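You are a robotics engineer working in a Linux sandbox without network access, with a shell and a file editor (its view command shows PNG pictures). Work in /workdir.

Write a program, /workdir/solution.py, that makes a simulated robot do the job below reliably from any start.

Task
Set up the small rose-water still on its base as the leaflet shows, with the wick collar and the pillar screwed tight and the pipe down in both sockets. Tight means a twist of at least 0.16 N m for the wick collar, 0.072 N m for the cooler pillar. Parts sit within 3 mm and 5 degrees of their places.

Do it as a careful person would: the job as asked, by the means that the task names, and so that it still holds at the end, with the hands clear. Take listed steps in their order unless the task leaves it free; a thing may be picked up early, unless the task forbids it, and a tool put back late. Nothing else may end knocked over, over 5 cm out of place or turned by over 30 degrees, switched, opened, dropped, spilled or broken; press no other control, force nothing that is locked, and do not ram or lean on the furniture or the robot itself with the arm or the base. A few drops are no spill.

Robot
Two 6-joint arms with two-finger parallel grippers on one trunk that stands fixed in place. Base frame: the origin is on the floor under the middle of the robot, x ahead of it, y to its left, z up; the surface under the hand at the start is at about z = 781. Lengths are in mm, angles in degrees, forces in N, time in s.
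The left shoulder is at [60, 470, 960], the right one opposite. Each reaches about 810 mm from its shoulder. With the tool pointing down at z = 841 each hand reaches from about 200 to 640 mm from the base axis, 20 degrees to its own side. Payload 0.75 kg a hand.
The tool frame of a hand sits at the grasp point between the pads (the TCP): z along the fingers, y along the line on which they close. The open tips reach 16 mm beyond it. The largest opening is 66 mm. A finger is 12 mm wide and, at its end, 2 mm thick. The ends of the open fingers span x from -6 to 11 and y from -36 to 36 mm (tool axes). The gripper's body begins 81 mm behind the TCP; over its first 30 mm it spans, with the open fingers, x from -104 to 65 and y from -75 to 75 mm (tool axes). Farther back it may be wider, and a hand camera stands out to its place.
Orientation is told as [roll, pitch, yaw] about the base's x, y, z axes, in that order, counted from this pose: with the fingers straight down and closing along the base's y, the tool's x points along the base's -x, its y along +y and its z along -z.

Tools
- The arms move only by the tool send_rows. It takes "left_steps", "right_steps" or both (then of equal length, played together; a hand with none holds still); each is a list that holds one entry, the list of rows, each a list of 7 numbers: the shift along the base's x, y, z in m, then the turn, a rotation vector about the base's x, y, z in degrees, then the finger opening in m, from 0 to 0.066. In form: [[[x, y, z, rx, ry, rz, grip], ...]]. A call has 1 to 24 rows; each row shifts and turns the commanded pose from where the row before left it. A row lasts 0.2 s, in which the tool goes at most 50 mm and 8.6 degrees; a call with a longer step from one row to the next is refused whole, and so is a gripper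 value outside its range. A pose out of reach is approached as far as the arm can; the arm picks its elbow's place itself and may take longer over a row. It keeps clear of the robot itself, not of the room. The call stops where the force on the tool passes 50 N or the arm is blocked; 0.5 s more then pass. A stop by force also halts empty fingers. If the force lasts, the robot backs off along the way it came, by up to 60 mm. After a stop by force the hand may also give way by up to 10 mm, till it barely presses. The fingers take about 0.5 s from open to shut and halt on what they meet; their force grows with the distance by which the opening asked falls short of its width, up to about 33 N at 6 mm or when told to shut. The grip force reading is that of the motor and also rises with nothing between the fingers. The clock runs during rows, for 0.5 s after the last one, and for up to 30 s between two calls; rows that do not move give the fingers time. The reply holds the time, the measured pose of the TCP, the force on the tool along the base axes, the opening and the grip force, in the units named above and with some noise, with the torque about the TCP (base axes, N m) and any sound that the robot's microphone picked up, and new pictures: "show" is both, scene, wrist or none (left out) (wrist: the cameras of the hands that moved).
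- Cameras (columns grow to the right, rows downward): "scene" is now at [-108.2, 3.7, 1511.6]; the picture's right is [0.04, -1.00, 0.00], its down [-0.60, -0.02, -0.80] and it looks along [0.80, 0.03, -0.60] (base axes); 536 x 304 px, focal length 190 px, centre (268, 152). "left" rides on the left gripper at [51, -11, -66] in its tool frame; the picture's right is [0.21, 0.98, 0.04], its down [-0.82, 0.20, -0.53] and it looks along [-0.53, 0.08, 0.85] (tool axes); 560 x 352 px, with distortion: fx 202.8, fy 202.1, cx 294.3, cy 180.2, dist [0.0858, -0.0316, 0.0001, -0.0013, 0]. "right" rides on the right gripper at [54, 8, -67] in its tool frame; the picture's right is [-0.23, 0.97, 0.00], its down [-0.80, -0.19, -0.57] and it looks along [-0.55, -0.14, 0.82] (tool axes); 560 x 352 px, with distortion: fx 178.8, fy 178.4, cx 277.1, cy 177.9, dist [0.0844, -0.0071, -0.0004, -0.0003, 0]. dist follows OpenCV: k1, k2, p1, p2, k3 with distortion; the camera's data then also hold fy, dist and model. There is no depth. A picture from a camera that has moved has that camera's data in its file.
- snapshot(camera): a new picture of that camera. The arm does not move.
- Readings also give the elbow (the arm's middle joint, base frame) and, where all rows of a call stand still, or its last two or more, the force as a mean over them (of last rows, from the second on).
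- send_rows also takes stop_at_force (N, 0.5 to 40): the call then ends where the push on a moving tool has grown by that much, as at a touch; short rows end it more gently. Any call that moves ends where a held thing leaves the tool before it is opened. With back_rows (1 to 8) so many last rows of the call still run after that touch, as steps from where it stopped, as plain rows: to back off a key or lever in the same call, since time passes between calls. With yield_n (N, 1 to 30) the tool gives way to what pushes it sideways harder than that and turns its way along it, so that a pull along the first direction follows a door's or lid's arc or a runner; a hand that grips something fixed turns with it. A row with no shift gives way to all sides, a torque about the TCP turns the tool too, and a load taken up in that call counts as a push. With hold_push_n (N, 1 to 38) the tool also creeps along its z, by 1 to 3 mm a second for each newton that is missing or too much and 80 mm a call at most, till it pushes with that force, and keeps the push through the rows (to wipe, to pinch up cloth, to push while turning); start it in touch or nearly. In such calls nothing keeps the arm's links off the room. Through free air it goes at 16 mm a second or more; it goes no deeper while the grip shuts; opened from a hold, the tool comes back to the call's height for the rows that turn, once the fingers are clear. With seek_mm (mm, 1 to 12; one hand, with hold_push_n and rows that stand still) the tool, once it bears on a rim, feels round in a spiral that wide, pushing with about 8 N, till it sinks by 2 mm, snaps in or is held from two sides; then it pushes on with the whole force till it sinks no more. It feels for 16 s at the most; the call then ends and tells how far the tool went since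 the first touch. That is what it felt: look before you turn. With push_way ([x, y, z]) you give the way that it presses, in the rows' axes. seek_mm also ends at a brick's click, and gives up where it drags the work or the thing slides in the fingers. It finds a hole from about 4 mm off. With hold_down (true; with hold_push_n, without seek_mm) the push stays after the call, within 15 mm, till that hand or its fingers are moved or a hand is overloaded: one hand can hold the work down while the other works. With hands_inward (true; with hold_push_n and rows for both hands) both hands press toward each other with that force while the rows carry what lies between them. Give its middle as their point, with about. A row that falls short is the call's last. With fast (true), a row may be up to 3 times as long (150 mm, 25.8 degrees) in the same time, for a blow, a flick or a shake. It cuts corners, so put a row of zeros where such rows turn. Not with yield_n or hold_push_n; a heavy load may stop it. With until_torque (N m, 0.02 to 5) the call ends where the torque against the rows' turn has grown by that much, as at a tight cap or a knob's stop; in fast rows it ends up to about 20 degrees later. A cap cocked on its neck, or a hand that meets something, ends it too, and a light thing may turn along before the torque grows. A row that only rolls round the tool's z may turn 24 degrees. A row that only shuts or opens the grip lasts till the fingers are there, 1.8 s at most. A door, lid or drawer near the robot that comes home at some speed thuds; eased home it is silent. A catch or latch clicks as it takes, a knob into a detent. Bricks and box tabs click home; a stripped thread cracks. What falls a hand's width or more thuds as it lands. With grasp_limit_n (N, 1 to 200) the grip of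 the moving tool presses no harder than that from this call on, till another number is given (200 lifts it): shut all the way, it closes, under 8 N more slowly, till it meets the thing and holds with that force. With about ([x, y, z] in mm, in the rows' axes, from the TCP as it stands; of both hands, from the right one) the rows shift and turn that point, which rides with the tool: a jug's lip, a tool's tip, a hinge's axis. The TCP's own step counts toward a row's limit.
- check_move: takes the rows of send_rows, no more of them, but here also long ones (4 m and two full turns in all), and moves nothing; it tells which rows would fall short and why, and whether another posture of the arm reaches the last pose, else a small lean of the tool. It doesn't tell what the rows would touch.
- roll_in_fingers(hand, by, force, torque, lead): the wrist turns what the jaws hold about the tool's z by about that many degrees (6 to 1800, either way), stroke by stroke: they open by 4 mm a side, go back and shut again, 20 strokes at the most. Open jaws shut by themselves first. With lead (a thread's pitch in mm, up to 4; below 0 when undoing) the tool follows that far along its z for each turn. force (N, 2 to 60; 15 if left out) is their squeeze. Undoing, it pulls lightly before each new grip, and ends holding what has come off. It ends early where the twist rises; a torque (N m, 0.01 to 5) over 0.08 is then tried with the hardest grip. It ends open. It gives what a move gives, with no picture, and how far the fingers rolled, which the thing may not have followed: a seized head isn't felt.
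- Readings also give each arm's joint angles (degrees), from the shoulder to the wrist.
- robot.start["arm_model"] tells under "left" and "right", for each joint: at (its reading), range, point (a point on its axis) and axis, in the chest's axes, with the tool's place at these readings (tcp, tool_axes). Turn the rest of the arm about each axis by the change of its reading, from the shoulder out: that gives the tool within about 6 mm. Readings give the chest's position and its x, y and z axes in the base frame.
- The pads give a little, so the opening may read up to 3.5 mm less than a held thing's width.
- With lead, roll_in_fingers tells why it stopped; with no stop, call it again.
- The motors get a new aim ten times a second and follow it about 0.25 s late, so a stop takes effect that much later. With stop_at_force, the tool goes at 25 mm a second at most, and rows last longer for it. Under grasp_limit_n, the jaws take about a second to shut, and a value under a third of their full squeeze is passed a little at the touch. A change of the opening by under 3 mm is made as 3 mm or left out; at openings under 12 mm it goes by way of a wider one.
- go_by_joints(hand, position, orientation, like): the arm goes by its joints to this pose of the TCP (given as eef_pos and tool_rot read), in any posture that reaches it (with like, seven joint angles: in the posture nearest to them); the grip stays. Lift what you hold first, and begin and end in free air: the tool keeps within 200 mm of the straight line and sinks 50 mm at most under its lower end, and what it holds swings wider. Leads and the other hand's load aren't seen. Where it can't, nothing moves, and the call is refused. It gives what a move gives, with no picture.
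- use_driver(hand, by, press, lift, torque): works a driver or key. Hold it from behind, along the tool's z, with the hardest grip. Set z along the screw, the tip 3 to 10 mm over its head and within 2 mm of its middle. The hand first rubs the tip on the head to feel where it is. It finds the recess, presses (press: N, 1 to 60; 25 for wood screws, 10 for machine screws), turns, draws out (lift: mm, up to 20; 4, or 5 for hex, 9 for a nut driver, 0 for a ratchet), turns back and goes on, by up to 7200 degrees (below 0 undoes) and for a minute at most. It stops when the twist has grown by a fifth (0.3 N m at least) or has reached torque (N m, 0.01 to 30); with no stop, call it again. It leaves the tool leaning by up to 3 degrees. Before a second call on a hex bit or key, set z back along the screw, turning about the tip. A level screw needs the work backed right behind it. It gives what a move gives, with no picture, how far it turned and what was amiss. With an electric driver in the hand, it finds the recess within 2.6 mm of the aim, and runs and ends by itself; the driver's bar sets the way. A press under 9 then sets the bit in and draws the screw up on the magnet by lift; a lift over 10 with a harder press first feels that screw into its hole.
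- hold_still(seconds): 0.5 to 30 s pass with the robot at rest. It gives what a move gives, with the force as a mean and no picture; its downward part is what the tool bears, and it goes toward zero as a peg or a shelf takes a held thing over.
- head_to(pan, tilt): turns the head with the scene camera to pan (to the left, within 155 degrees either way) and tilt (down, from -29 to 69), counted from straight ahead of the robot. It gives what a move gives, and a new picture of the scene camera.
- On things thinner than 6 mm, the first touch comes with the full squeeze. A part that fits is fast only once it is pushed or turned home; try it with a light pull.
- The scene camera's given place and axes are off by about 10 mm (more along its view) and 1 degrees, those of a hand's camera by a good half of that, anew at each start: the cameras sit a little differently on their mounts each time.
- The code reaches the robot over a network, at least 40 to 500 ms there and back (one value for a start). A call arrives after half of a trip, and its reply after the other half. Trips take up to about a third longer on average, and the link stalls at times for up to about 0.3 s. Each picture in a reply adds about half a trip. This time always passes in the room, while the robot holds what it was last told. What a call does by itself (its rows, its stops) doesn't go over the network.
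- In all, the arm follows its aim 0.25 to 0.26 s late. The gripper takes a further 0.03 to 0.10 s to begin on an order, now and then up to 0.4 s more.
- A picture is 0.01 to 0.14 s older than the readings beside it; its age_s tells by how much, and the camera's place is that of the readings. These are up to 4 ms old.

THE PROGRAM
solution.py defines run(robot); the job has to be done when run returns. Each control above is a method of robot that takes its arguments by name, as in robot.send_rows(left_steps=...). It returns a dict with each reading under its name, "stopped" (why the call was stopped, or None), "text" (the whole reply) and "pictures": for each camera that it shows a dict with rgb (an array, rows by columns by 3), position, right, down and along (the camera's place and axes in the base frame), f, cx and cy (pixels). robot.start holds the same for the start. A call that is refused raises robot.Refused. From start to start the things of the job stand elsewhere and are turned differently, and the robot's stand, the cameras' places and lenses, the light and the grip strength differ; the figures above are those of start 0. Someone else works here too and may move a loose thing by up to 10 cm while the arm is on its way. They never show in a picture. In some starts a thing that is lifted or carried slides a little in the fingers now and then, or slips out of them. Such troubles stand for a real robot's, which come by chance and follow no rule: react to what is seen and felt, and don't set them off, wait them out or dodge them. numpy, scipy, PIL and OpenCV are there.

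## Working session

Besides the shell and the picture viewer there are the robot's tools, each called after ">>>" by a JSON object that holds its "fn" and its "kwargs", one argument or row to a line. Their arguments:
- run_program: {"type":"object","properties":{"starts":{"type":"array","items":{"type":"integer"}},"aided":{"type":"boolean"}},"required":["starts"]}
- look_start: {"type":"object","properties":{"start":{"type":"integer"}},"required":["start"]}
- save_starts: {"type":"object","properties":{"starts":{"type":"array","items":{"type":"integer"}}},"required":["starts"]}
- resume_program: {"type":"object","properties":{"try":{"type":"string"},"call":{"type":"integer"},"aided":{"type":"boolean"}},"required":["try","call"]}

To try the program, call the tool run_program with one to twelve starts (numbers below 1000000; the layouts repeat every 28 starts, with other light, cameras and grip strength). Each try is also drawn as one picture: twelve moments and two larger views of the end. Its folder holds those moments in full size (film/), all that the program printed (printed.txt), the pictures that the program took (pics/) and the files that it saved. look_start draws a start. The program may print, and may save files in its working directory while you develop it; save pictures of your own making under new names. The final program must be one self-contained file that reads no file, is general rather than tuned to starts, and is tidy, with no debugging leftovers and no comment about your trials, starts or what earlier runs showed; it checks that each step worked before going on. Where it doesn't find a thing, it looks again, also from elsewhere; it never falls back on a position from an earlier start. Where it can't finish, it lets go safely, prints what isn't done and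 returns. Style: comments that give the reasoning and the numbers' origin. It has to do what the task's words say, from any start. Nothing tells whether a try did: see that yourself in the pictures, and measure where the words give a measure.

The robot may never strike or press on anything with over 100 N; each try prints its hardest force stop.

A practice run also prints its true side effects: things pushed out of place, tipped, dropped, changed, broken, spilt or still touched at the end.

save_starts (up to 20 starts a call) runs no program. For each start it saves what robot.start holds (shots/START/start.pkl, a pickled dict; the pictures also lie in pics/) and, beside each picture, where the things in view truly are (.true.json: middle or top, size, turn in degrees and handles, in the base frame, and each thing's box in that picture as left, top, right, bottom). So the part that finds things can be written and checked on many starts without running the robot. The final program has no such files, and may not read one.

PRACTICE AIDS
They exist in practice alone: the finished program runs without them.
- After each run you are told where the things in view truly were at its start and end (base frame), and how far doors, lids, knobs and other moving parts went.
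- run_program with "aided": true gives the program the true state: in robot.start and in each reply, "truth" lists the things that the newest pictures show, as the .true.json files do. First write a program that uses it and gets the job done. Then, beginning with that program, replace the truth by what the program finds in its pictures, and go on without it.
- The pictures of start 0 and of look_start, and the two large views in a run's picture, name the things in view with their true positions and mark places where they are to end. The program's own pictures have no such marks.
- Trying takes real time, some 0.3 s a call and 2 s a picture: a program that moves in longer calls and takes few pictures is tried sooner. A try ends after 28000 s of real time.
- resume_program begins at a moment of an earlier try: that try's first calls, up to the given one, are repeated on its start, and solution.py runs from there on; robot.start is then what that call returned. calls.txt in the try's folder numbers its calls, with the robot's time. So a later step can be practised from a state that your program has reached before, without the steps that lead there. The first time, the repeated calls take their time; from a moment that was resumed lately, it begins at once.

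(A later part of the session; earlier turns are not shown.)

```bash
cd /workdir && cat src/j_job.py
```

```text
# ======================================================================================
# The job
# ======================================================================================

# Postures high over the table from which a hand's camera sees its half of it. They turn every joint, so
# that the calibration can tell the joints' errors apart, and they keep the two arms clear of each other.
SURVEY = np.array([[39, 24, 55, 18, 108, 85], [4, -26, 121, 36, 70, 49], [-12, -21, 129, 52, 67, 20],
                   [68, -24, 126, -38, 69, 116], [63, 10, 96, -50, 73, 91], [64, -8, 97, -17, 83, 36],
                   [58, -2, 101, -27, 63, 30], [35, 40, 30, -3, 111, -19], [-3, 27, 58, -1, 111, -94],
                   [-18, 0, 100, 20, 68, -104], [-10, -25, 110, 10, 85, -20]], float)
TRIES = 6       # for each step
MISHAPS = Failure, ValueError, IndexError       # the last two are how numpy tells of an empty search or a singular fit


class Job(Handler):
    def __init__(self, robot):
        super().__init__(Rig(robot), Scene())
        self.turned, self.tight = {}, set()      # degrees by screwed part, and those that are tight
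        self.base_drawn = self.burner_tried = False

    def explore(self):
        """Look over the table with both hands, calibrate the arms from those pictures, and find the things."""
        views = []
        for attempt in range(3):
            for q in SURVEY + attempt * np.array([-3, -2, -2, 0, 0, 15]):
                self.rig.play({arm: arm.aims(arm.sweep(q)) for arm in self.arms}, rest=1, show="wrist")
                views += self.rig.views()
            self.rig.call("head_to", pan=0, tilt=48)
            errors, landmarks, sightings = calibrate(views + self.rig.views())
            keep(self, views, errors, landmarks, sightings)  # dbg
            for arm in self.arms:
                arm.errors = errors[arm.hand]
                arm.anchor(PARKED)
            try:
                self.scene.explore(views, landmarks)
                return
            except Failure as failure:
                print(f"Looking again: {failure}.")
        raise Failure("the kit is not to be seen")

    def take_stock(self):
        """Look over the table anew with the empty hands, and find whatever is not where it was thought to be."""
        scene, views = self.scene, []
        for arm in (arm for arm in self.arms if not arm.load):
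            arm.opening = FULL_OPENING
            postures = SURVEY + RANDOM.uniform(-1, 1, SURVEY.shape) * [8, 3, 3, 8, 5, 25]
            for q in postures[Room(scene, arm).clearance(postures, tool_balls(FULL_OPENING), 40) > 35]:
                with suppress(Failure):
                    self.travel(arm, q)
                    views.append(self.rig.snapshot(arm.hand))
            self.park(arm)
        scene.review(views, self.arms)

    def recover(self, set_down):
        """After a mishap: draw the hands back, and put their loads down if asked."""
        for arm in self.arms:
            if arm.load and not arm.still_holds and arm.load.carrier is arm:
                arm.load.ride_on(None)
                self.scene.lost.add(arm.load)
            if arm.load and arm.load.carrier is not arm:
                arm.load = None
        for arm in sorted(self.arms, key=lambda arm: bool(arm.load)):
            with suppress(Failure):
                if Room(self.scene, arm).clearance(arm.q, hand_and_load(arm)) < 20:
                    if arm.load:
                        self.lift(arm, -40 if arm is self.burner_holder else 40)
                    else:
                        self.release(arm, 0 if arm.other.load else 0.5)
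            if arm.load:
                self.check_load(arm, self.rig.snapshot(arm.hand))
            self.park(arm)
        if set_down:
            self.free_hands()

    def free_hands(self, keep=None):
        # The burner comes last: it may need the other hand.
        for thing in reversed(self.scene.things.values()):
            if thing.carrier in self.arms and thing is not keep:
                self.set_down(thing)

    def draw_nearer(self, name):
        """Slide the bare base by the stretch of its brass rim that is nearest to its middle."""
        base = self.scene.things[name]
        start, goal, holds, plans = base.frame, nearer_place(self.scene), Holds(base), []
        for arm in self.arms:
            room = Room(self.scene, arm, base, PARKED)
            costs = holds.costs_at(room, start, 0) + holds.costs_at(room, goal, 0) + norm(holds.tools[:, :2, 3]) / 2
            plans.append((costs.min(), arm, costs.argmin()))
        cost, arm, index = min(plans, key=lambda plan: plan[0])
        dbg("  base", difference(goal, start).round(), far_reach(base, start).round(), far_reach(base, goal).round(), round(cost, 1), arm.hand)
        if np.isfinite(cost) and far_reach(base, goal) < far_reach(base, start) - 8:
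            self.reach(arm, base, holds.tools[index], holds.widths[index], 0.5)
            self.base_drawn = True
            arm.grip(0, grasp_limit_n=200.0)
            for _ in range(3):       # the soft arm falls short at first
                arm.glide(goal @ holds.tools[index], 3)
            base.frame = arm.tool @ inverse(holds.tools[index])
            base.frame = pose([*base.frame[:2, 3], start[2, 3]], about(2, heading(base.frame[:3, 0])))
            arm.glide(arm.tool, focus=None)
            self.release(arm)
            self.take_stock()
            dbg("  base", difference(base.frame, start).round(), far_reach(base, base.frame).round())
        self.base_drawn = True

    @property
    def burner_holder(self):
        """The hand that has the burner by the side of its tank, if any."""
        return next((arm for arm in self.arms if arm.load is self.scene.things["burner"] and arm.hold[2, 2] > -0.1), None)

    def hold_up_burner(self, holder):
        """The burner spins freely in its well, and two hands have no room there. So it is held up for the screwing."""
        burner = self.scene.things["burner"]
        axial = pose((33 * burner.scale + 18) * UP, about(2, heading(holder.hold[:3, 2])) @ TOOL_DOWN)
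        hands = [(holder.other, tool, 30) for tool in swung(axial, np.array([90.0, 180, -90]))]
        self.park(holder.other)
        self.carry(holder, meeting_place(self.scene, burner, [(holder, holder.hold, holder.gap), *hands], 30)[0])

    def seat_collar(self):
        scene, collar, burner = self.scene, self.scene.things["collar"], self.scene.things["burner"]
        holder = self.burner_holder
        if not holder:
            self.free_hands()
        costs = {arm: 0 if arm.load is collar else direct_cost(scene, arm, collar, hold_like(arm, 29, 0, 100))
                 for arm in self.arms}
        if holder and costs[holder.other] > RELAY:
            self.seat("burner")
        # The hand that screws is also the one that lifts the burner out and puts it back.
        arm = holder.other if holder else min(self.arms, key=lambda arm: min(costs[arm], RELAY) + direct_cost(
            scene, arm, burner, hold_like(arm, 29, 0, 400)))
        if costs[arm] > RELAY:
            self.relay(collar)
        self.park(self.burner_holder or self.fetch(burner, hold_like(arm.other, 50, 105)))
        self.fetch(collar, hold_like(arm, 29, 0))
        self.hold_up_burner(arm.other)
        tools = self.scene.seat("collar") @ swung(moved(arm.hold, 5 * UP), BEARINGS)
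        prices, spans = best_stroke(tool_costs(Room(self.scene, arm), tools, arm.gap, rise=0))
        if not np.isfinite(prices).any():
            raise Failure("the collar cannot be brought over the burner")
        self.insert(arm, BEARINGS[prices.argmin()])
        # The first stroke is made before letting go, so that the thread holds the collar.
        collar.ride_on(burner)
        self.twist(arm, collar, spans[prices.argmin()], -3 * collar.frame[:3, 2])
        self.turned["collar"] = spans[prices.argmin()]
        self.release(arm, rise=0)
        return arm

    def seat(self, name):
        thing = self.scene.things[name]
        lost = thing in self.scene.lost
        if lost or not thing.carrier and norm(self.scene.misfit(name)) < 15:     # after a mishap it may be home all the same
            place = self.scene.seat(name)[:3, 3]
            self.scene.lost.discard(thing)
            with suppress(Failure):
                self.verify(min(self.arms, key=lambda arm: (bool(arm.load), norm(place - shoulder(arm.hand)))), thing)
            if lost and not self.scene.seated(name):
                self.scene.lost.add(thing)
                raise Failure(f"the {name} is nowhere to be seen")
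        if not self.scene.seated(name):
            self.turned[name] = 0
            self.tight.discard(name)
            if name == "collar":
                arm = self.seat_collar()
            else:
                self.free_hands(keep=thing)
                arm = self.place(thing)
                self.release(arm)
            self.verify(arm, thing)
        self.burner_tried = True

    def tighten(self, name):
        """Screw a part down stroke by stroke, till the twist that is asked for keeps showing. The pads slip
        soon beyond it, and so they spare the thread."""
        thing, seat = self.scene.things[name], SEATS[name]
        arms, rise = self.arms, 0.5
        if name == "collar":
            holder = self.burner_holder
            if not holder or holder.q[0] < 15:
                holder = holder or self.fetch(thing.carrier, hold_like(None, 50, 105))
                self.hold_up_burner(holder)
            arms, rise = [holder.other], 0
        arm, hold, width, span = plan_strokes(self.scene, arms, thing, rise)
        if rise:
            self.park(arm.other)
        self.reach(arm, thing, hold, width, rise)
        # Pads that slip for long walk off a part sideways, so the torque is read every 20 degrees. The reading holds
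        # the joints' friction. A stroke with open fingers, and the early strokes, tell how much that is at each stop.
        stops = int(np.ceil(span / 20))
        step = span / stops
        idle = [[self.twist(arm, thing, step)] for _ in range(stops)]
        due = 360 * seat.thread / seat.pitch       # a thread takes from 0.7 to 1.2 times as many degrees
        last = max(1.5 * due, self.turned[name] + due / 2)
        stop, twists, squeeze, first = stops, [0.0] * 8, 22.0, thing.middle
        while name not in self.tight and self.turned[name] < last:
            overdue = self.turned[name] > 1.25 * due
            resists = twists[-1] > 0.06 or overdue
            if stop == stops or resists:
                squeeze += 4 * (resists and twists[-1] < seat.torque + 0.06)
                self.swing_back(arm, thing, hold, width, -stop * step, -(stop % stops) * step)
                self.shut(arm, thing, width, squeeze)
                stop %= stops
            # Each stroke drags the base a little, so the hand leads it back.
            back = np.clip(first - thing.middle, -5, 5) * [1, 1, 0] * (thing.root.name == "base")
            torque = self.twist(arm, thing, step, back / stops)
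            excess = torque - np.median(idle[stop])
            self.turned[name] += step
            if self.turned[name] < due:
                thing.frame = thing.frame @ pose(-step * seat.pitch / 360 * UP)
            dbg("   stroke", round(self.turned[name]), round(torque, 3), round(excess, 3), squeeze, stop, back.round(1))
            truth(self, arm, thing)  # dbg
            if self.turned[name] < 0.65 * due:
                idle[stop].append(torque)
            else:
                twists.append(excess)
            # The reading scatters by 0.03 N m, so a short run of readings has to show twice that on top.
            # The friction with open fingers alone may be off by 0.15 N m; then the count has to agree too.
            felt = max(np.median(twists[-5:]) - 0.06, np.median(twists[-8:]) - (0 if overdue else 0.02))
            if felt > seat.torque and (overdue or len(idle[stop]) > 2):
                self.tight.add(name)
            stop += 1
        self.release(arm, rise)
        if self.verify(arm, thing) > 2.5 or name not in self.tight:
            self.tight.discard(name)
            raise Failure(f"the {name} has not come down tight")

    def open_steps(self):
        """What is still to do, in the leaflet's order."""
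        steps, base = [], self.scene.things.get("base")
        if base and far_reach(base, base.frame) > 20 and not (self.base_drawn or self.burner_tried):
            steps.append((self.draw_nearer, "base"))
        for name, seat in SEATS.items():
            if not base or not self.scene.seated(name):
                steps.append((self.seat, name))
            if seat.thread and name not in self.tight:
                steps.append((self.tighten, name))
        if self.burner_tried:       # it is out of its well while the collar is screwed on
            steps.sort(key=lambda step: step[1] != "collar")
        return steps

    def work(self):
        self.explore()
        failures, troubled = Counter(), False
        while steps := self.open_steps():
            step, name = steps[0]
            try:
                mark(self, "recover" if troubled else step.__name__, name)  # dbg
                if troubled:
                    self.recover(set_down=failures[name] > 2 or all(arm.load for arm in self.arms))
                    self.take_stock()
                else:
                    step(name)
                troubled = False
            except MISHAPS as failure:
                failures[name] += 1
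                if not isinstance(failure, Failure): dbg(__import__("traceback").format_exc())  # dbg
                dbg("FAIL", name, failure, self.rig.robot.n)
                if failures[name] >= TRIES:
                    raise
                print(f"Starting over with the {name}: {failure}.")
                troubled = True


def run(robot):
    robot = Rec(robot)  # dbg
    job = Job(robot)
    try:
        job.work()
        for arm in job.arms:
            job.park(arm)
        print("The still is set up.")
    except MISHAPS as failure:
        with suppress(*MISHAPS):
            if job.scene.front is not None:
                job.recover(set_down=True)
        print(f"Stopped: {failure}. Not done: "
              + (", ".join(f"{step.__name__} the {name}" for step, name in job.open_steps()) or "park the arms") + ".")
    report(job)  # dbg
```

```bash
cd /workdir && cat src/i_handling.py
```

```text
# ======================================================================================
# Handling the parts
# ======================================================================================

class Handler:
    def __init__(self, rig, scene):
        self.rig, self.scene, self.arms = rig, scene, list(rig.arms.values())
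        self.doubted = set()       # things that have been missed once

    def travel(self, arm, goal):
        """Go by a free way to a pose of the tool, or to a posture."""
        q = arm.joints_for(goal).clip(*JOINT_RANGE) if goal.ndim == 2 else goal
        if np.abs(q - arm.wanted).max() > 0.1:
            stations, room = Room(self.scene, arm).route(q)
            path = arm.sweep(stations, (0.7 if arm.load else 0.9) * max(room, 0.3))
            arm.trim *= 0.3
            arm.follow(path, PAD / 2 if goal.ndim == 2 else None, rest=1)
            if arm.adrift:
                arm.anchor(arm.aim)

    def park(self, arm):
        """Take an arm out of the other's way. A load is swung aside about the shoulder, so that it keeps its tilt."""
        if not arm.load:
            self.travel(arm, PARKED)
        elif arm.q[0] > 15:
            q = arm.joints_for(moved(arm.tool, np.linspace(0, 240, 13)[:, None] * (UP + 0.5 * inward(arm, arm.tool))))
            q[:, 0] = 10
            self.travel(arm, q[np.argmax(within_limits(q) * Room(self.scene, arm).clearance(q, hand_and_load(arm), 35))])

    def check(self, thing, view):
        """See a thing where this hand's camera has it, and make sure that it is still there."""
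        before = thing.frame
        held = any(thing.goes_with(arm) for arm in self.arms)
        lean = 2.5 if held or before[2, 2] < 0.99 else 0.2
        yaw = 0 if thing.shape.round else 1.5
        spread = np.array([2, 2, 1.5, lean, lean, yaw])
        share, length = match(thing, [view], spread, spread * [5, 5, 3, 4, 4, 3], self.scene.others(thing),
                              axes=before[:3, :3])
        dbg("   check", thing.name, round(share, 2), round(length), difference(thing.frame, before).round(1))
        if share < (0.6 if held else 0.9) * SURE:
            thing.frame = before
            if length > 60:
                raise Failure(f"the {thing.name} is not where it was")

    def check_others(self, thing, views):
        """A neighbour that has been moved may now be in the way. One that is just hard to see raises only one alarm."""
        for other in set(self.scene.others(thing)) - self.doubted:
            if norm(other.middle - thing.middle) < 250 and not self.scene.covered(other) and self.scene.gone(other, views):
                self.doubted.add(other)
                raise Failure(f"the {other.name} seems to have moved")

    def check_load(self, arm, view):
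        """See how the load sits in the fingers. It can slide along the pads, and pivot between them."""
        thing, before = arm.load, arm.load.local
        for reach in ([5, 1, 6, 3, 12, 3], [10, 2, 15, 8, 50, 8]):
            share, length = match(thing, [view], [1.0, 0.4, 1.0, 1, 2.5, 1], reach, self.scene.others(thing), arm.pinch,
                                  arm.tool[:3, :3])
            dbg("   inhand", thing.name, round(share, 2), round(length), difference(thing.local, before).round(1))
            if share > SURE:
                break
            thing.local = before

    def reach(self, arm, thing, hold, width, rise):
        """Put the open fingers round a thing."""
        arm.opening = min(width + SLACK + 6, FULL_OPENING)
        self.travel(arm, stand_off(thing.frame @ hold, rise=rise))
        view = self.rig.snapshot(arm.hand)
        # What rides on the other hand's load is seen with that as one piece.
        piece = thing.root if thing.goes_with(arm.other) else thing
        if piece is not thing.root:
            self.check(thing.root, view)
        self.check(piece, view)
        if rise:
            self.check_others(thing, [view])
        arm.opening = min(width + SLACK, FULL_OPENING)
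        arm.glide(stand_off(thing.frame @ hold, 28, rise))
        self.check(piece, self.rig.snapshot(arm.hand))
        for distance in (16, 8, 3, 0, 0, 0):
            arm.glide(stand_off(thing.frame @ hold, distance, rise), 4)
            miss = norm(difference(arm.tool, thing.frame @ hold)[:3])
            if arm.reading("contact_force")[2] > 12 and arm.tool[2, 3] > (thing.frame @ hold)[2, 3] + 1:
                # A fingertip has come down on something. That will do if the thing is between the pads.
                dbg("FAIL touch", miss)
                arm.glide(moved(arm.tool, UP), focus=None)
                if miss > 8:
                    raise Failure(f"something is in the way at the {thing.name}")
                break
            if miss < 1.5:
                break
        dbg("   approach", difference(arm.tool, thing.frame @ hold).round(1), arm.reading("contact_force"))

    def shut(self, arm, thing, width, squeeze=200):
        arm.grip(0, grasp_limit_n=float(min(squeeze, 200)))
        dbg("   grip", arm.gap, round(width, 1), arm.reading("grip_force"))
        if not 0.6 * width - 1 < arm.gap < width + 4:
            raise Failure(f"the fingers have missed the {thing.name}")

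    def grasp(self, arm, thing, hold, width, rise=0.5):
        self.reach(arm, thing, hold, width, rise)
        self.shut(arm, thing, width)
        thing.ride_on(arm)
        thing.local[1, 3] -= (thing.local @ hold)[1, 3]       # the pads centre it
        arm.load, arm.load_width = thing, arm.gap

    def lift(self, arm, height):
        """If the shoulder stalls under the load, that is drawn nearer, on the side where there is room."""
        start = arm.tool
        arm.glide(moved(start, height * UP), 5, focus=None)
        for _ in range(2):
            if arm.tool[2, 3] < start[2, 3] + height / 3 and burden(arm.q, arm.load):
                tools = moved(start, 15 * UP + 50 * about(2, [0, -25, 25, -45, 45]) @ inward(arm, start))
                room = Room(self.scene, arm).clearance(arm.joints_for(tools), hand_and_load(arm), 8)
                dbg("FAIL stall")
                start = moved(tools[room.argmax()], -15 * UP)
                arm.glide(moved(start, height * UP), 4, focus=None)
                self.rig.play({arm: [arm.aim]}, rest=10)       # near its limit it rises by only a degree a second

    def release(self, arm, rise=0.5):
        if arm.load:
            arm.glide(arm.tool, focus=None)        # a strained arm would spring as it lets go
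            if arm.load.carrier is arm:
                arm.load.ride_on(None)
        arm.load = None
        arm.grip(max(arm.opening, arm.gap + SLACK * (arm.opening == 0)))
        arm.glide(stand_off(arm.tool, rise=rise), 6, focus=None)

    def fetch(self, thing, put):
        """Get the thing into a hand, in a hold for which put(holds, room) gives a low cost."""
        hands = plan_passage(self.scene, self.arms, thing, put)
        arm, hold, width = hands[0]
        self.park(arm.other)
        if not arm.load:
            self.grasp(arm, thing, hold, width)
            self.lift(arm, 40 + SEATS[thing.name].depth / 2 * (self.scene.misfit(thing.name)[0] < 10))
            self.check_load(arm, self.rig.snapshot(arm.hand))
        for arm, hold, width in hands[1:]:
            giver = arm.other
            frame, _ = meeting_place(self.scene, thing, [(giver, giver.hold, giver.gap), (arm, hold, width)],
                                     allowed_lean(thing))
            self.carry(giver, frame)
            self.grasp(arm, thing, hold, width, rise=0)
            self.release(giver, rise=0)
            self.park(giver)
            self.check_load(arm, self.rig.snapshot(arm.hand))
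        return arm

    def carry(self, arm, frame):
        self.travel(arm, frame @ arm.hold)
        self.check_load(arm, self.rig.snapshot(arm.hand))

    def sight_seat(self, arm):
        """One picture shows both the load and its seat, so the arm's own errors drop out."""
        view = self.rig.snapshot(arm.hand)
        self.check_load(arm, view)
        self.check(self.scene.things[SEATS[arm.load.name].parent].root, view)
        for bearer in self.scene.bearers(arm.load):
            if bearer is not bearer.root:
                before = bearer.frame  # dbg
                fit(bearer, [view], [1, 1, 0.3, 0, 0, 0, 0], self.scene.others(bearer))
                dbg("   bearer", bearer.name, difference(bearer.frame, before).round(1))

    def add_view(self, arm, views, stack):
        """Pictures are lined up by the stack of parts that they all show, so the arm's own errors drop out."""
        latest, before = self.rig.snapshot(arm.hand), stack.frame
        self.check(stack, latest)
        for view in views:
            view.frame = stack.frame @ inverse(before) @ view.frame
        views.append(copy(latest))

    def side_views(self, arm, points):
        """A hand sees little of its own load and of what lies under it. The other hand looks from two sides."""
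        views = []
        for _ in range(2):
            self.travel(arm.other, lookout(self.scene, arm.other, points, UP, [view.eye for view in views or [arm.view]]))
            self.add_view(arm.other, views, self.scene.things["base"])
        self.park(arm.other)
        return views

    def sight_pipe(self, arm):
        """See which of the pipe's legs is the long one, and whether it has rolled about its sleeve.
        Returns by how many degrees it lies otherwise than was thought."""
        scene, pipe, before = self.scene, arm.load, arm.load.frame
        sleeve = pose(pipe.scale * PIPE_HEIGHT * UP)
        rolled = before @ sleeve @ pose(rot=about(0, np.arange(0, 360, 2))) @ inverse(sleeve)
        tips = transform(rolled[[0, 0, 10, -10, 25, -25, 45, -45]], pipe.scale * SEATS["pipe"].tips * [1, 1, 0])
        views, trials = self.side_views(arm, tips.reshape(-1, 3)), []
        for frames in (rolled[:1], rolled, rolled @ pose(rot=about(2, 180))):
            pipe.frame = likeliest(pipe, frames, views, 64, 1)[0]
            share, length = match(pipe, views, [3, 3, 3, 4, 2, 2], [8, 5, 8, 15, 8, 4], scene.others(pipe),
                                  PIPE_HEIGHT * UP, before[:3, :3])
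            trials.append((merit(share, length) + 25 * (not trials), share, pipe.frame))
        dbg("   trials", [round(t[0]) for t in trials])
        _, share, pipe.frame = max(trials, key=lambda trial: trial[0])
        scene.turn_pipe("pipe tip", views)
        dbg("   sight", round(share, 2), difference(inverse(before) @ pipe.frame @ sleeve, sleeve).round(1))
        if share < SURE:
            pipe.frame = before
            raise Failure("it is not clear how the pipe lies in the fingers")
        pipe.frame = moved(pipe.frame, (before - pipe.frame)[:3] @ sleeve[:, 3])      # the hand knows where the sleeve is
        return norm(difference(pipe.frame, before)[3:])

    def spot(self, arm):
        """Measure the gap between a load and its seat with the other hand's camera."""
        scene, thing, base = self.scene, arm.load, self.scene.things["base"]
        hold, tips = arm.hold, SEATS[thing.name].tips
        gaps = thing.at((tips[:, None] + about(2, BEARINGS[::4]) @ [9, 0, -8]).reshape(-1, 3))
        views = self.side_views(arm, gaps)
        before, was = thing.frame, scene.misfit(thing.name)  # dbg
        spread = np.array([2.5, 2.5, 2.5, 1, 1, 0 if thing.shape.round else 3])
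        share, length = match(thing, views, spread, 2.5 * spread, scene.others(thing))
        dbg("   whole", round(share, 2), round(length))
        if share < SURE and length > 150:
            thing.frame = arm.tool @ inverse(hold)
            raise Failure(f"it is not clear how the {thing.name} lies in the fingers")
        for view in views:
            view.focus = thing.at(tips - 8 * UP)
        for piece in (thing, *scene.bearers(thing)):
            b = piece.frame  # dbg
            fit(piece, views, [1, 1, 1, 0, 0, 0, 0], scene.others(piece), tolerance=2)
            dbg("   near", piece.name, np.round(fit(piece, views, [0] * 7, scene.others(piece)), 2), difference(piece.frame, b).round(1))
        # The hand knows where it grips its load; the two arms only disagree about where that is in the room.
        shift = (arm.tool - thing.frame @ hold)[:3, 3]
        thing.frame, base.frame = moved(thing.frame, shift), moved(base.frame, shift)
        dbg("   spot", [round(norm(v.eye - gaps.mean(0))) for v in views], angle_between(*(v.eye - gaps.mean(0) for v in views)).round(), "turn", difference(thing.frame, before)[3:].round(1), "shift", shift.round(1), "off", difference(inverse(scene.seat(thing.name)) @ thing.frame @ pose(thing.scale * thing.shape.middle), pose(thing.scale * thing.shape.middle)).round(1))
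        truth(self, arm)  # dbg

    def pivoted(self, arm):
        """A load that is caught far from the pads turns between them at 3 N, which is not felt. Returns the angle."""
        thing, before = arm.load, arm.load.local
        fit(thing, [self.rig.snapshot(arm.hand)], [0.2, 0.1, 0.2, 0.3, 4, 0, 0], self.scene.others(thing), arm.pinch,
            arm.tool[:3, :3], tolerance=5)
        angle = norm(difference(thing.local, before)[3:])
        dbg("   pivot", difference(thing.local, before).round(1))
        if angle < 1.2:       # within the fit's own scatter
            thing.local, angle = before, 0.0
        return angle

    def lower(self, arm, seat, depth, axis, floor=0.5):
        """Line the load up just above the mouth of its seat and let it down, as far as `floor` at the most.
        Returns how high it stays. seat() gives the seat's frame, which may be in the other hand and give way."""
        thing, lead, aside = arm.load, self.scene.scale * SEATS[arm.load.name].lead, np.zeros(3)

        def go_to(height):
            arm.glide(moved(seat(), aside + height * axis) @ arm.hold, 2.5, focus=thing.local[:3] @ [*lead, 1])

        def off():
            """How the load lies beside the seat's axis, and how high along it."""
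            shift = (thing.frame - seat())[:3] @ [*lead, 1] - aside
            return shift - shift @ axis * axis, shift @ axis

        for height in (8, 5, 3.5, 2.5, 2, 2, 1.5, 1.5):
            go_to(min(depth + height, off()[1]))
            dbg("   above", height, np.round([norm(off()[0]), off()[1] - depth], 1), angle_between(thing.frame[:3, 2], seat()[:3, 2]).round(1), arm.reading("contact_force"))
            if off()[1] < depth + 3.5 and norm(off()[0]) < 0.7:
                break
        truth(self, arm)  # dbg
        # The trim adds up what each step falls short, so a hindered load is pressed by some 4 N more each time.
        trim, stalls, turned = arm.trim, 0, 0.0
        for _ in range(60):
            before = off()[1]
            stride = 2.5 if before > depth - 8 else 6 if thing.shape.round else 4
            go_to(before - (1.5 if stalls else np.clip(before / 3, 2, stride)))
            angle = 0.0 if thing.shape.round else self.pivoted(arm)
            beside, height = off()
            turned, entered = turned + angle, height < depth - 4
            stalls, pressed = stalls + 1 if before - height < 0.5 else 0, arm.reading("contact_force")[2] > 9
            # It is levering the hand aside, or itself out of the fingers.
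            jammed = (pressed and norm(beside) > 3 or turned > (9 if entered else 3.5)) and height > 4.5
            dbg("   down", np.round([norm(beside), height], 1), arm.reading("contact_force"))
            if angle and entered and not jammed:
                aside, stalls = aside + beside, 0       # by now the load itself tells best where its seat is
            if before < floor + 2 or height < floor or stalls > (1 if pressed else 5) or jammed:
                break
        arm.trim = trim
        return np.inf if jammed else height

    def insert(self, arm, bearing):
        """Put the load into its seat, turned by `bearing`; a screwed part goes as far as the start of its thread."""
        scene, thing, seat = self.scene, arm.load, SEATS[arm.load.name]
        depth = scene.scale * (seat.depth - seat.thread)

        def above(height, aside=(0, 0)):
            return scene.seat(thing.name) @ pose([*aside, scene.scale * seat.thread + height], about(2, bearing))

        mouth = above(depth) @ pose(scene.scale * seat.lead)
        self.travel(arm, vantage(scene, arm, above(depth + 45) @ arm.hold, mouth))
        self.sight_seat(arm)
        self.travel(arm, above(depth + 35) @ arm.hold)
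        for attempt, aside in enumerate(((0, 0), (0, 0), (1.2, 0), (-0.6, 1), (-0.6, -1))):
            for _ in range(3):
                goal = above(depth + 14) @ arm.hold
                arm.glide(goal, 7)
                self.sight_seat(arm)
                if norm(difference(above(depth + 14) @ arm.hold, goal)) < 4:
                    break
            if (attempt or thing.name in SNUG) and not arm.other.load:
                self.spot(arm)
            height = self.lower(arm, partial(above, 0, aside), depth, above(0)[:3, 2], -7 if seat.thread else 0.5)
            # A thread has to be felt. The drum's weight locks its eye on the pin wherever it is let go, so it is
            # left hanging only to be gripped anew. Any other part that is well in slides the rest of the way.
            if height < (max(4.5, depth - 8) if thing.name != "drum" else 3 if attempt < 2 else depth / 2):
                return
        raise Failure(f"the {thing.name} does not go into its seat")

    def verify(self, arm, thing):
        """See from two sides, or from more if in doubt, that a part stands in its seat. Returns its height over that."""
        scene, seat, views = self.scene, SEATS[thing.name], []
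        parent, home = scene.things[seat.parent], pose(np.clip(scene.misfit(thing.name)[1], 0, seat.thread) * UP)
        yaw = 0 if thing.shape.round else 2
        spread = [0.5, 0.5, 2, 1, 1, 0] if seat.thread else [1, 1, 1.5, 1.5, 1.5, yaw]
        thing.ride_on(None)
        while len(views) < 4:
            thing.frame = scene.seat(thing.name) @ home
            if views:
                points = thing.at(RANDOM.choice(thing.shape.skin, 16))
                self.travel(arm, lookout(scene, arm, points, thing.frame[:3, 2], [view.eye for view in views]))
            self.add_view(arm, views, parent.root)
            thing.frame = scene.seat(thing.name) @ home
            if len(views) > 1:
                share, length = match(thing, views, spread, [4, 4, 10, 8, 8, 3 * yaw], scene.others(thing), seat.lead,
                                      thing.frame[:3, :3])
                if thing.name == "basket":
                    share, _ = fit(Thing("basket knob", thing.frame, thing.scale), views, [1, 1, 1, 0, 0, 0, 0],
                                   scene.others(thing))
                beside, above, angle = scene.misfit(thing.name)
                dbg("   verify", thing.name, round(share, 2), round(length), np.round(scene.misfit(thing.name), 1))
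                truth(self, None, thing)  # dbg
                # The task allows 3 mm and 5 degrees. A part that is caught on the rim of its seat is off by more.
                if share > PRESENT[thing.name] and length > 60 and beside < 3.5 and -4 < above < 3 + seat.thread and angle < 5.5:
                    if seat.thread:
                        thing.frame = scene.seat(thing.name) @ pose(np.clip(above, 0, seat.thread) * UP)
                    thing.ride_on(parent)
                    self.check_others(thing, views)
                    return above
        raise Failure(f"the {thing.name} does not sit right")

    def place(self, thing):
        """Bring a part to its seat from wherever it is. Returns the hand, which still holds it."""
        seat, lift = self.scene.seat(thing.name), self.scene.scale * SEATS[thing.name].depth + 45
        bearings = np.arange(0.0, 360, 5) if thing.shape.round else np.zeros(1)
        if (thing.name not in HOLE_DEPTHS and not thing.carrier and norm(thing.middle[:2] - BETWEEN) > 150
                and min(direct_cost(self.scene, arm, thing, hold_for(seat, lift)) for arm in self.arms) > RELAY):
            self.relay(thing)
        for _ in range(4):       # if the part has turned in the fingers, it may have to change hands again
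            arm = self.fetch(thing, hold_for(seat, lift))
            costs = tool_costs(Room(self.scene, arm), seat @ pose(rot=about(2, bearings)) @ arm.hold, arm.gap, lift)
            if not np.isfinite(costs).any():
                continue
            if thing.name == "pipe":
                self.carry(arm, moved(seat, lift * UP))
                if self.sight_pipe(arm) > 12:
                    continue
            self.insert(arm, bearings[costs.argmin()])
            return arm
        raise Failure(f"the {thing.name} cannot be brought over its seat")

    def twist(self, arm, thing, angle, shift=(0, 0, 0)):
        """Turn the hand clockwise about a part, following its thread down, and shift it on the way.
        Returns the torque against the turn at its end."""
        frame = thing.frame
        start = inverse(frame) @ true_tool(arm.hand, arm.errors, arm.wanted)
        shares = np.linspace(0, 1, int(angle / 8) + 2)[1:]
        arm.trace(moved(frame @ swung(start, -angle * shares, SEATS[thing.name].pitch), np.outer(shares, shift)))
        lever = (arm.tool[:3, 3] - frame[:3, 3]) / 1000
        return (arm.reading("ft_torque") + np.cross(lever, arm.reading("contact_force"))) @ frame[:3, 2]

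    def swing_back(self, arm, thing, hold, width, first, last):
        """Open the fingers and bring them round a part from one angle to another."""
        arm.grip(width + SLACK)
        arm.trace(thing.frame @ swung(hold, np.linspace(first, last, int(abs(last - first) / 8) + 2)))
        if thing.root.name == "base":       # it slides easily
            fit(thing.root, [self.rig.snapshot(arm.hand)], [2, 2, 0, 0, 0, 1.5, 0], self.scene.others(thing.root))
        goal = thing.frame @ swung(hold, last)
        for _ in range(4):
            arm.glide(goal)
            if norm(difference(arm.tool, goal)[:3] @ thing.frame[:3, :3] * [1, 1, 0.5]) < 1.3:
                break

    def relay(self, thing):
        """Stand a part where both hands reach it, if there is such a spot."""
        if resting_places(self.scene, thing)[1].min(initial=np.inf) < 40:
            self.set_down(thing)

    def set_down(self, thing):
        """Put a part on a free spot, if possible upright and where both hands reach it."""
        frames, costs = resting_places(self.scene, thing)
        if not len(frames):
            raise Failure(f"there is no free spot for the {thing.name}")

        def costs_for(arm):
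            return costs + tool_costs(Room(self.scene, arm, None, PARKED), frames @ arm.hold, arm.gap, 45)

        arm = thing.carrier
        if arm not in self.arms or not arm.other.load and costs_for(arm).min() > costs.min() + 50:
            arm = self.fetch(thing, hold_for(frames[costs.argmin()], 45))
        costs = costs_for(arm)
        if not np.isfinite(costs).any():
            raise Failure(f"there is no room to set the {thing.name} down")
        self.park(arm.other)
        self.carry(arm, moved(frames[costs.argmin()], 45 * UP))
        self.lower(arm, lambda: frames[costs.argmin()], 10, UP)
        self.release(arm)
```

```bash
cd /workdir && cat src/b_rig.py
```

```text
# ======================================================================================
# Driving the arms
# ======================================================================================

FULL_OPENING = 66.0
PAD = np.array([2.5, 0.0, 16.0])      # the middle of the fingertips, in the tool frame


class Failure(Exception):
    """A step did not work out."""


class Arm:
    def __init__(self, rig, hand):
        self.rig, self.hand = rig, hand
        self.errors = np.zeros(len(ERROR_SPREAD))
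        self.load, self.load_width = None, 0.0    # the thing in the fingers, and their gap on it
        self.view = None               # the last picture of the hand's camera
        self.adrift = True             # whether `aim` is only a guess, as it is at first and after a stop
        self.update()
        self.aim = self.q              # the joint angles that the motors are told
        self.wanted = self.q           # where the joints are meant to be
        self.drag = np.full(6, 0.5)    # for the three big joints: 0 after a move down in angle, 1 after one up
        self.trim = np.zeros((2, 6))   # what the last moves have shown beyond lag(), for either way
        self.opening = FULL_OPENING

    def reading(self, name):
        return self.rig.reply[f"{self.hand}_{name}"]

    def update(self):
        self.q = read_joints(self.hand, self.rig.reply)
        self.tool = true_tool(self.hand, self.errors, self.q)

    @property
    def frame(self):
        return self.tool

    @property
    def hold(self):
        """The tool's pose in the frame of its load."""
        return inverse(self.load.frame) @ self.tool

    @property
    def pinch(self):
        """The point of its load that the pads have."""
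        return self.hold[:3] @ [*PAD - 8 * UP, 1] / self.load.scale

    def goes_with(self, other):
        return self is other

    @property
    def gap(self):
        return self.reading("finger_gap")

    @property
    def still_holds(self):
        return self.gap > 0.5 * self.load_width - 0.8

    @property
    def other(self):
        return next(arm for arm in self.rig.arms.values() if arm is not self)

    def joints_for(self, tool):
        return joints_for(self.hand, self.errors, tool)

    def lag(self, q):
        """Degrees by which the big joints stop beyond their aim, as measured. The shoulder's friction grows
        with the arm's lever: it is 3 degrees (30 mm) when a stretched arm rises."""
        lever = norm((forward(self.hand, q)[1] - shoulder(self.hand))[:2])
        falling, rising = self.trim + [[0.09, 0.0056 * lever, 0.55, 0, 0, 0], [-0.09, 0.0025 * (lever - 350), 0.15, 0, 0, 0]]
        return falling + self.drag * (rising - falling)

    def anchor(self, q):
        """Rows are relative; this absolute move tells where the commanded pose is."""
        goal = forward(self.hand, q)[2]
        angles = Rotation.from_matrix(goal[:3, :3] @ TOOL_DOWN).as_euler("xyz", degrees=True)
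        self.rig.call("go_by_joints", hand=self.hand, position=goal[:3, 3].tolist(), orientation=angles.tolist(),
                      like=np.insert(q, 2, 0).tolist())
        self.aim, self.wanted, self.adrift = q, self.q, False
        self.trim *= 0

    def aims(self, path):
        """Motor aims that lead the joints along a path."""
        # A tiny move is not worth turning the shoulder's friction round.
        rate = [12, 5 * (np.abs(path[:, 1] - self.wanted[1]).max() > 0.25 or self.drag[1] < 1), 5, 0, 0, 0]
        aims = []
        for q in path:
            self.drag = np.clip(self.drag + (q - self.wanted) * rate, 0, 1)
            self.wanted = q
            aims.append(q - self.lag(q))
        return aims

    def follow(self, path, focus, **options):
        """Whatever the point `focus` of the tool ends off its path goes into the trim for the next move."""
        self.rig.play({self: self.aims(path)}, **options)
        if focus is not None:
            shift = ((forward(self.hand, self.q)[2] - forward(self.hand, self.wanted)[2]) @ pose(focus))[:3, 3]
            jac = jacobian(self.hand, self.wanted, pose(focus))[:3]
            miss = np.linalg.solve(jac.T @ jac + 0.5 * np.eye(6), jac.T @ shift)
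            self.trim = np.clip(self.trim + np.minimum([2 - 2 * self.drag, 2 * self.drag], 1) * miss, -1.5, 1.5)
            self.wanted = self.wanted + miss

    def trace(self, tools, focus=None, **options):
        """Lead the tool through these poses, as nearly as the joints' ranges allow."""
        path = np.unwrap(np.vstack([self.wanted, self.joints_for(tools)]), period=360, axis=0)[1:].clip(*JOINT_RANGE)
        if norm(difference(true_tool(self.hand, self.errors, path), tools)).max() > 20:
            raise Failure(f"a move would leave the {self.hand} arm's reach")
        self.follow(path, focus, **options)

    def glide(self, goal, step=10, focus=PAD / 2):
        """Go straight to a pose, `step` mm to a row."""
        start = true_tool(self.hand, self.errors, self.wanted)
        way = difference(goal, start)
        share = np.linspace(0, 1, int(max(norm(way[:3]) / step, norm(way[3:]) / 4)) + 2)[1:, None]
        self.trace(pose(start[:3, 3] + share * way[:3], turn(share * way[3:]) @ start[:3, :3]), focus)

    def sweep(self, stations, speed=1.0):
        """Joint angles, one set to a row, straight from station to station, with a soft start and stop."""
        stations = np.vstack([self.wanted, stations])
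        fine = np.vstack([np.linspace(a, b, 30) for a, b in zip(stations, stations[1:])])
        steps = difference(*(forward(self.hand, part)[2] for part in (fine[1:], fine[:-1])))
        rows = np.cumsum(np.r_[0, np.maximum(norm(steps[:, :3]) / 40, norm(steps[:, 3:]) / 7.5) / speed + 1e-6])
        count = int(rows[-1]) + 3
        pace = np.minimum(np.minimum(np.arange(count), np.arange(count)[::-1]) + 1, 3)
        return np.array([np.interp(np.cumsum(pace) / pace.sum() * rows[-1], rows, joint) for joint in fine.T]).T

    def grip(self, opening, **options):
        self.opening = float(np.clip(opening, 0, FULL_OPENING))
        self.rig.play({self: [self.aim]}, rest=1, **options)


class Rig:
    def __init__(self, robot):
        self.robot, self.reply = robot, robot.start
        self.arms = {hand: Arm(self, hand) for hand in HANDS}

    def call(self, control, **arguments):
        try:
            self.reply = {**self.reply, "pictures": {}, "heard": "", **getattr(self.robot, control)(**arguments)}
        except self.robot.Refused as refusal:
            raise Failure(f"{control} was refused: {refusal}") from refusal
        for arm in self.arms.values():
            arm.update()
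        return self.reply

    def views(self):
        views = [View(name, self.reply) for name in self.reply["pictures"]]
        for view in views:
            if view.name in HANDS:
                view.tool, view.frame = view.placed(self.arms[view.name].errors)
                self.arms[view.name].view = view
        return views

    def snapshot(self, camera):
        self.call("snapshot", camera=camera)
        return self.views()[0]

    def play(self, paths, rest=0, show=None, **options):
        """Send lists of joint aims as rows; a shorter list waits at its end."""
        length = max(len(path) for path in paths.values()) + rest
        rows = {}
        for arm, path in paths.items():
            frames = forward(arm.hand, np.vstack([arm.aim, *path] + [path[-1]] * (length - len(path))))[2]
            rows[arm], arm.aim = difference(frames[1:], frames[:-1]), path[-1]
        # A row may span 50 mm and 8.6 degrees; longer ones are cut up.
        cuts = 1 + np.max([np.maximum(norm(r[:, :3]) / 49, norm(r[:, 3:]) / 8.5) for r in rows.values()], 0).astype(int)
        for arm, steps in rows.items():
            steps = np.repeat(steps / cuts[:, None], cuts, 0)
            rows[arm] = np.c_[steps[:, :3] / 1000, steps[:, 3:], np.full(len(steps), arm.opening / 1000)].tolist()
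        for first in range(0, cuts.sum(), 24):
            pictures = {"show": show} if show and first + 24 >= cuts.sum() else {}
            self.call("send_rows", **{arm.hand + "_steps": [rows[arm][first:first + 24]] for arm in rows},
                      **pictures, **options)
            if trouble := self.trouble():
                for arm in paths:
                    arm.aim, arm.wanted, arm.adrift = arm.q, arm.q, True
                raise Failure(trouble)

    def trouble(self):
        for arm in self.arms.values():
            if arm.load and not arm.still_holds:
                return f"the {arm.load.name} has slipped out of the fingers"
        if "out of reach" in self.reply["text"]:
            return "a pose was out of reach"
        if "thud" in str(self.reply["heard"]):
            return "something was heard to fall"
        return self.reply["stopped"]
```

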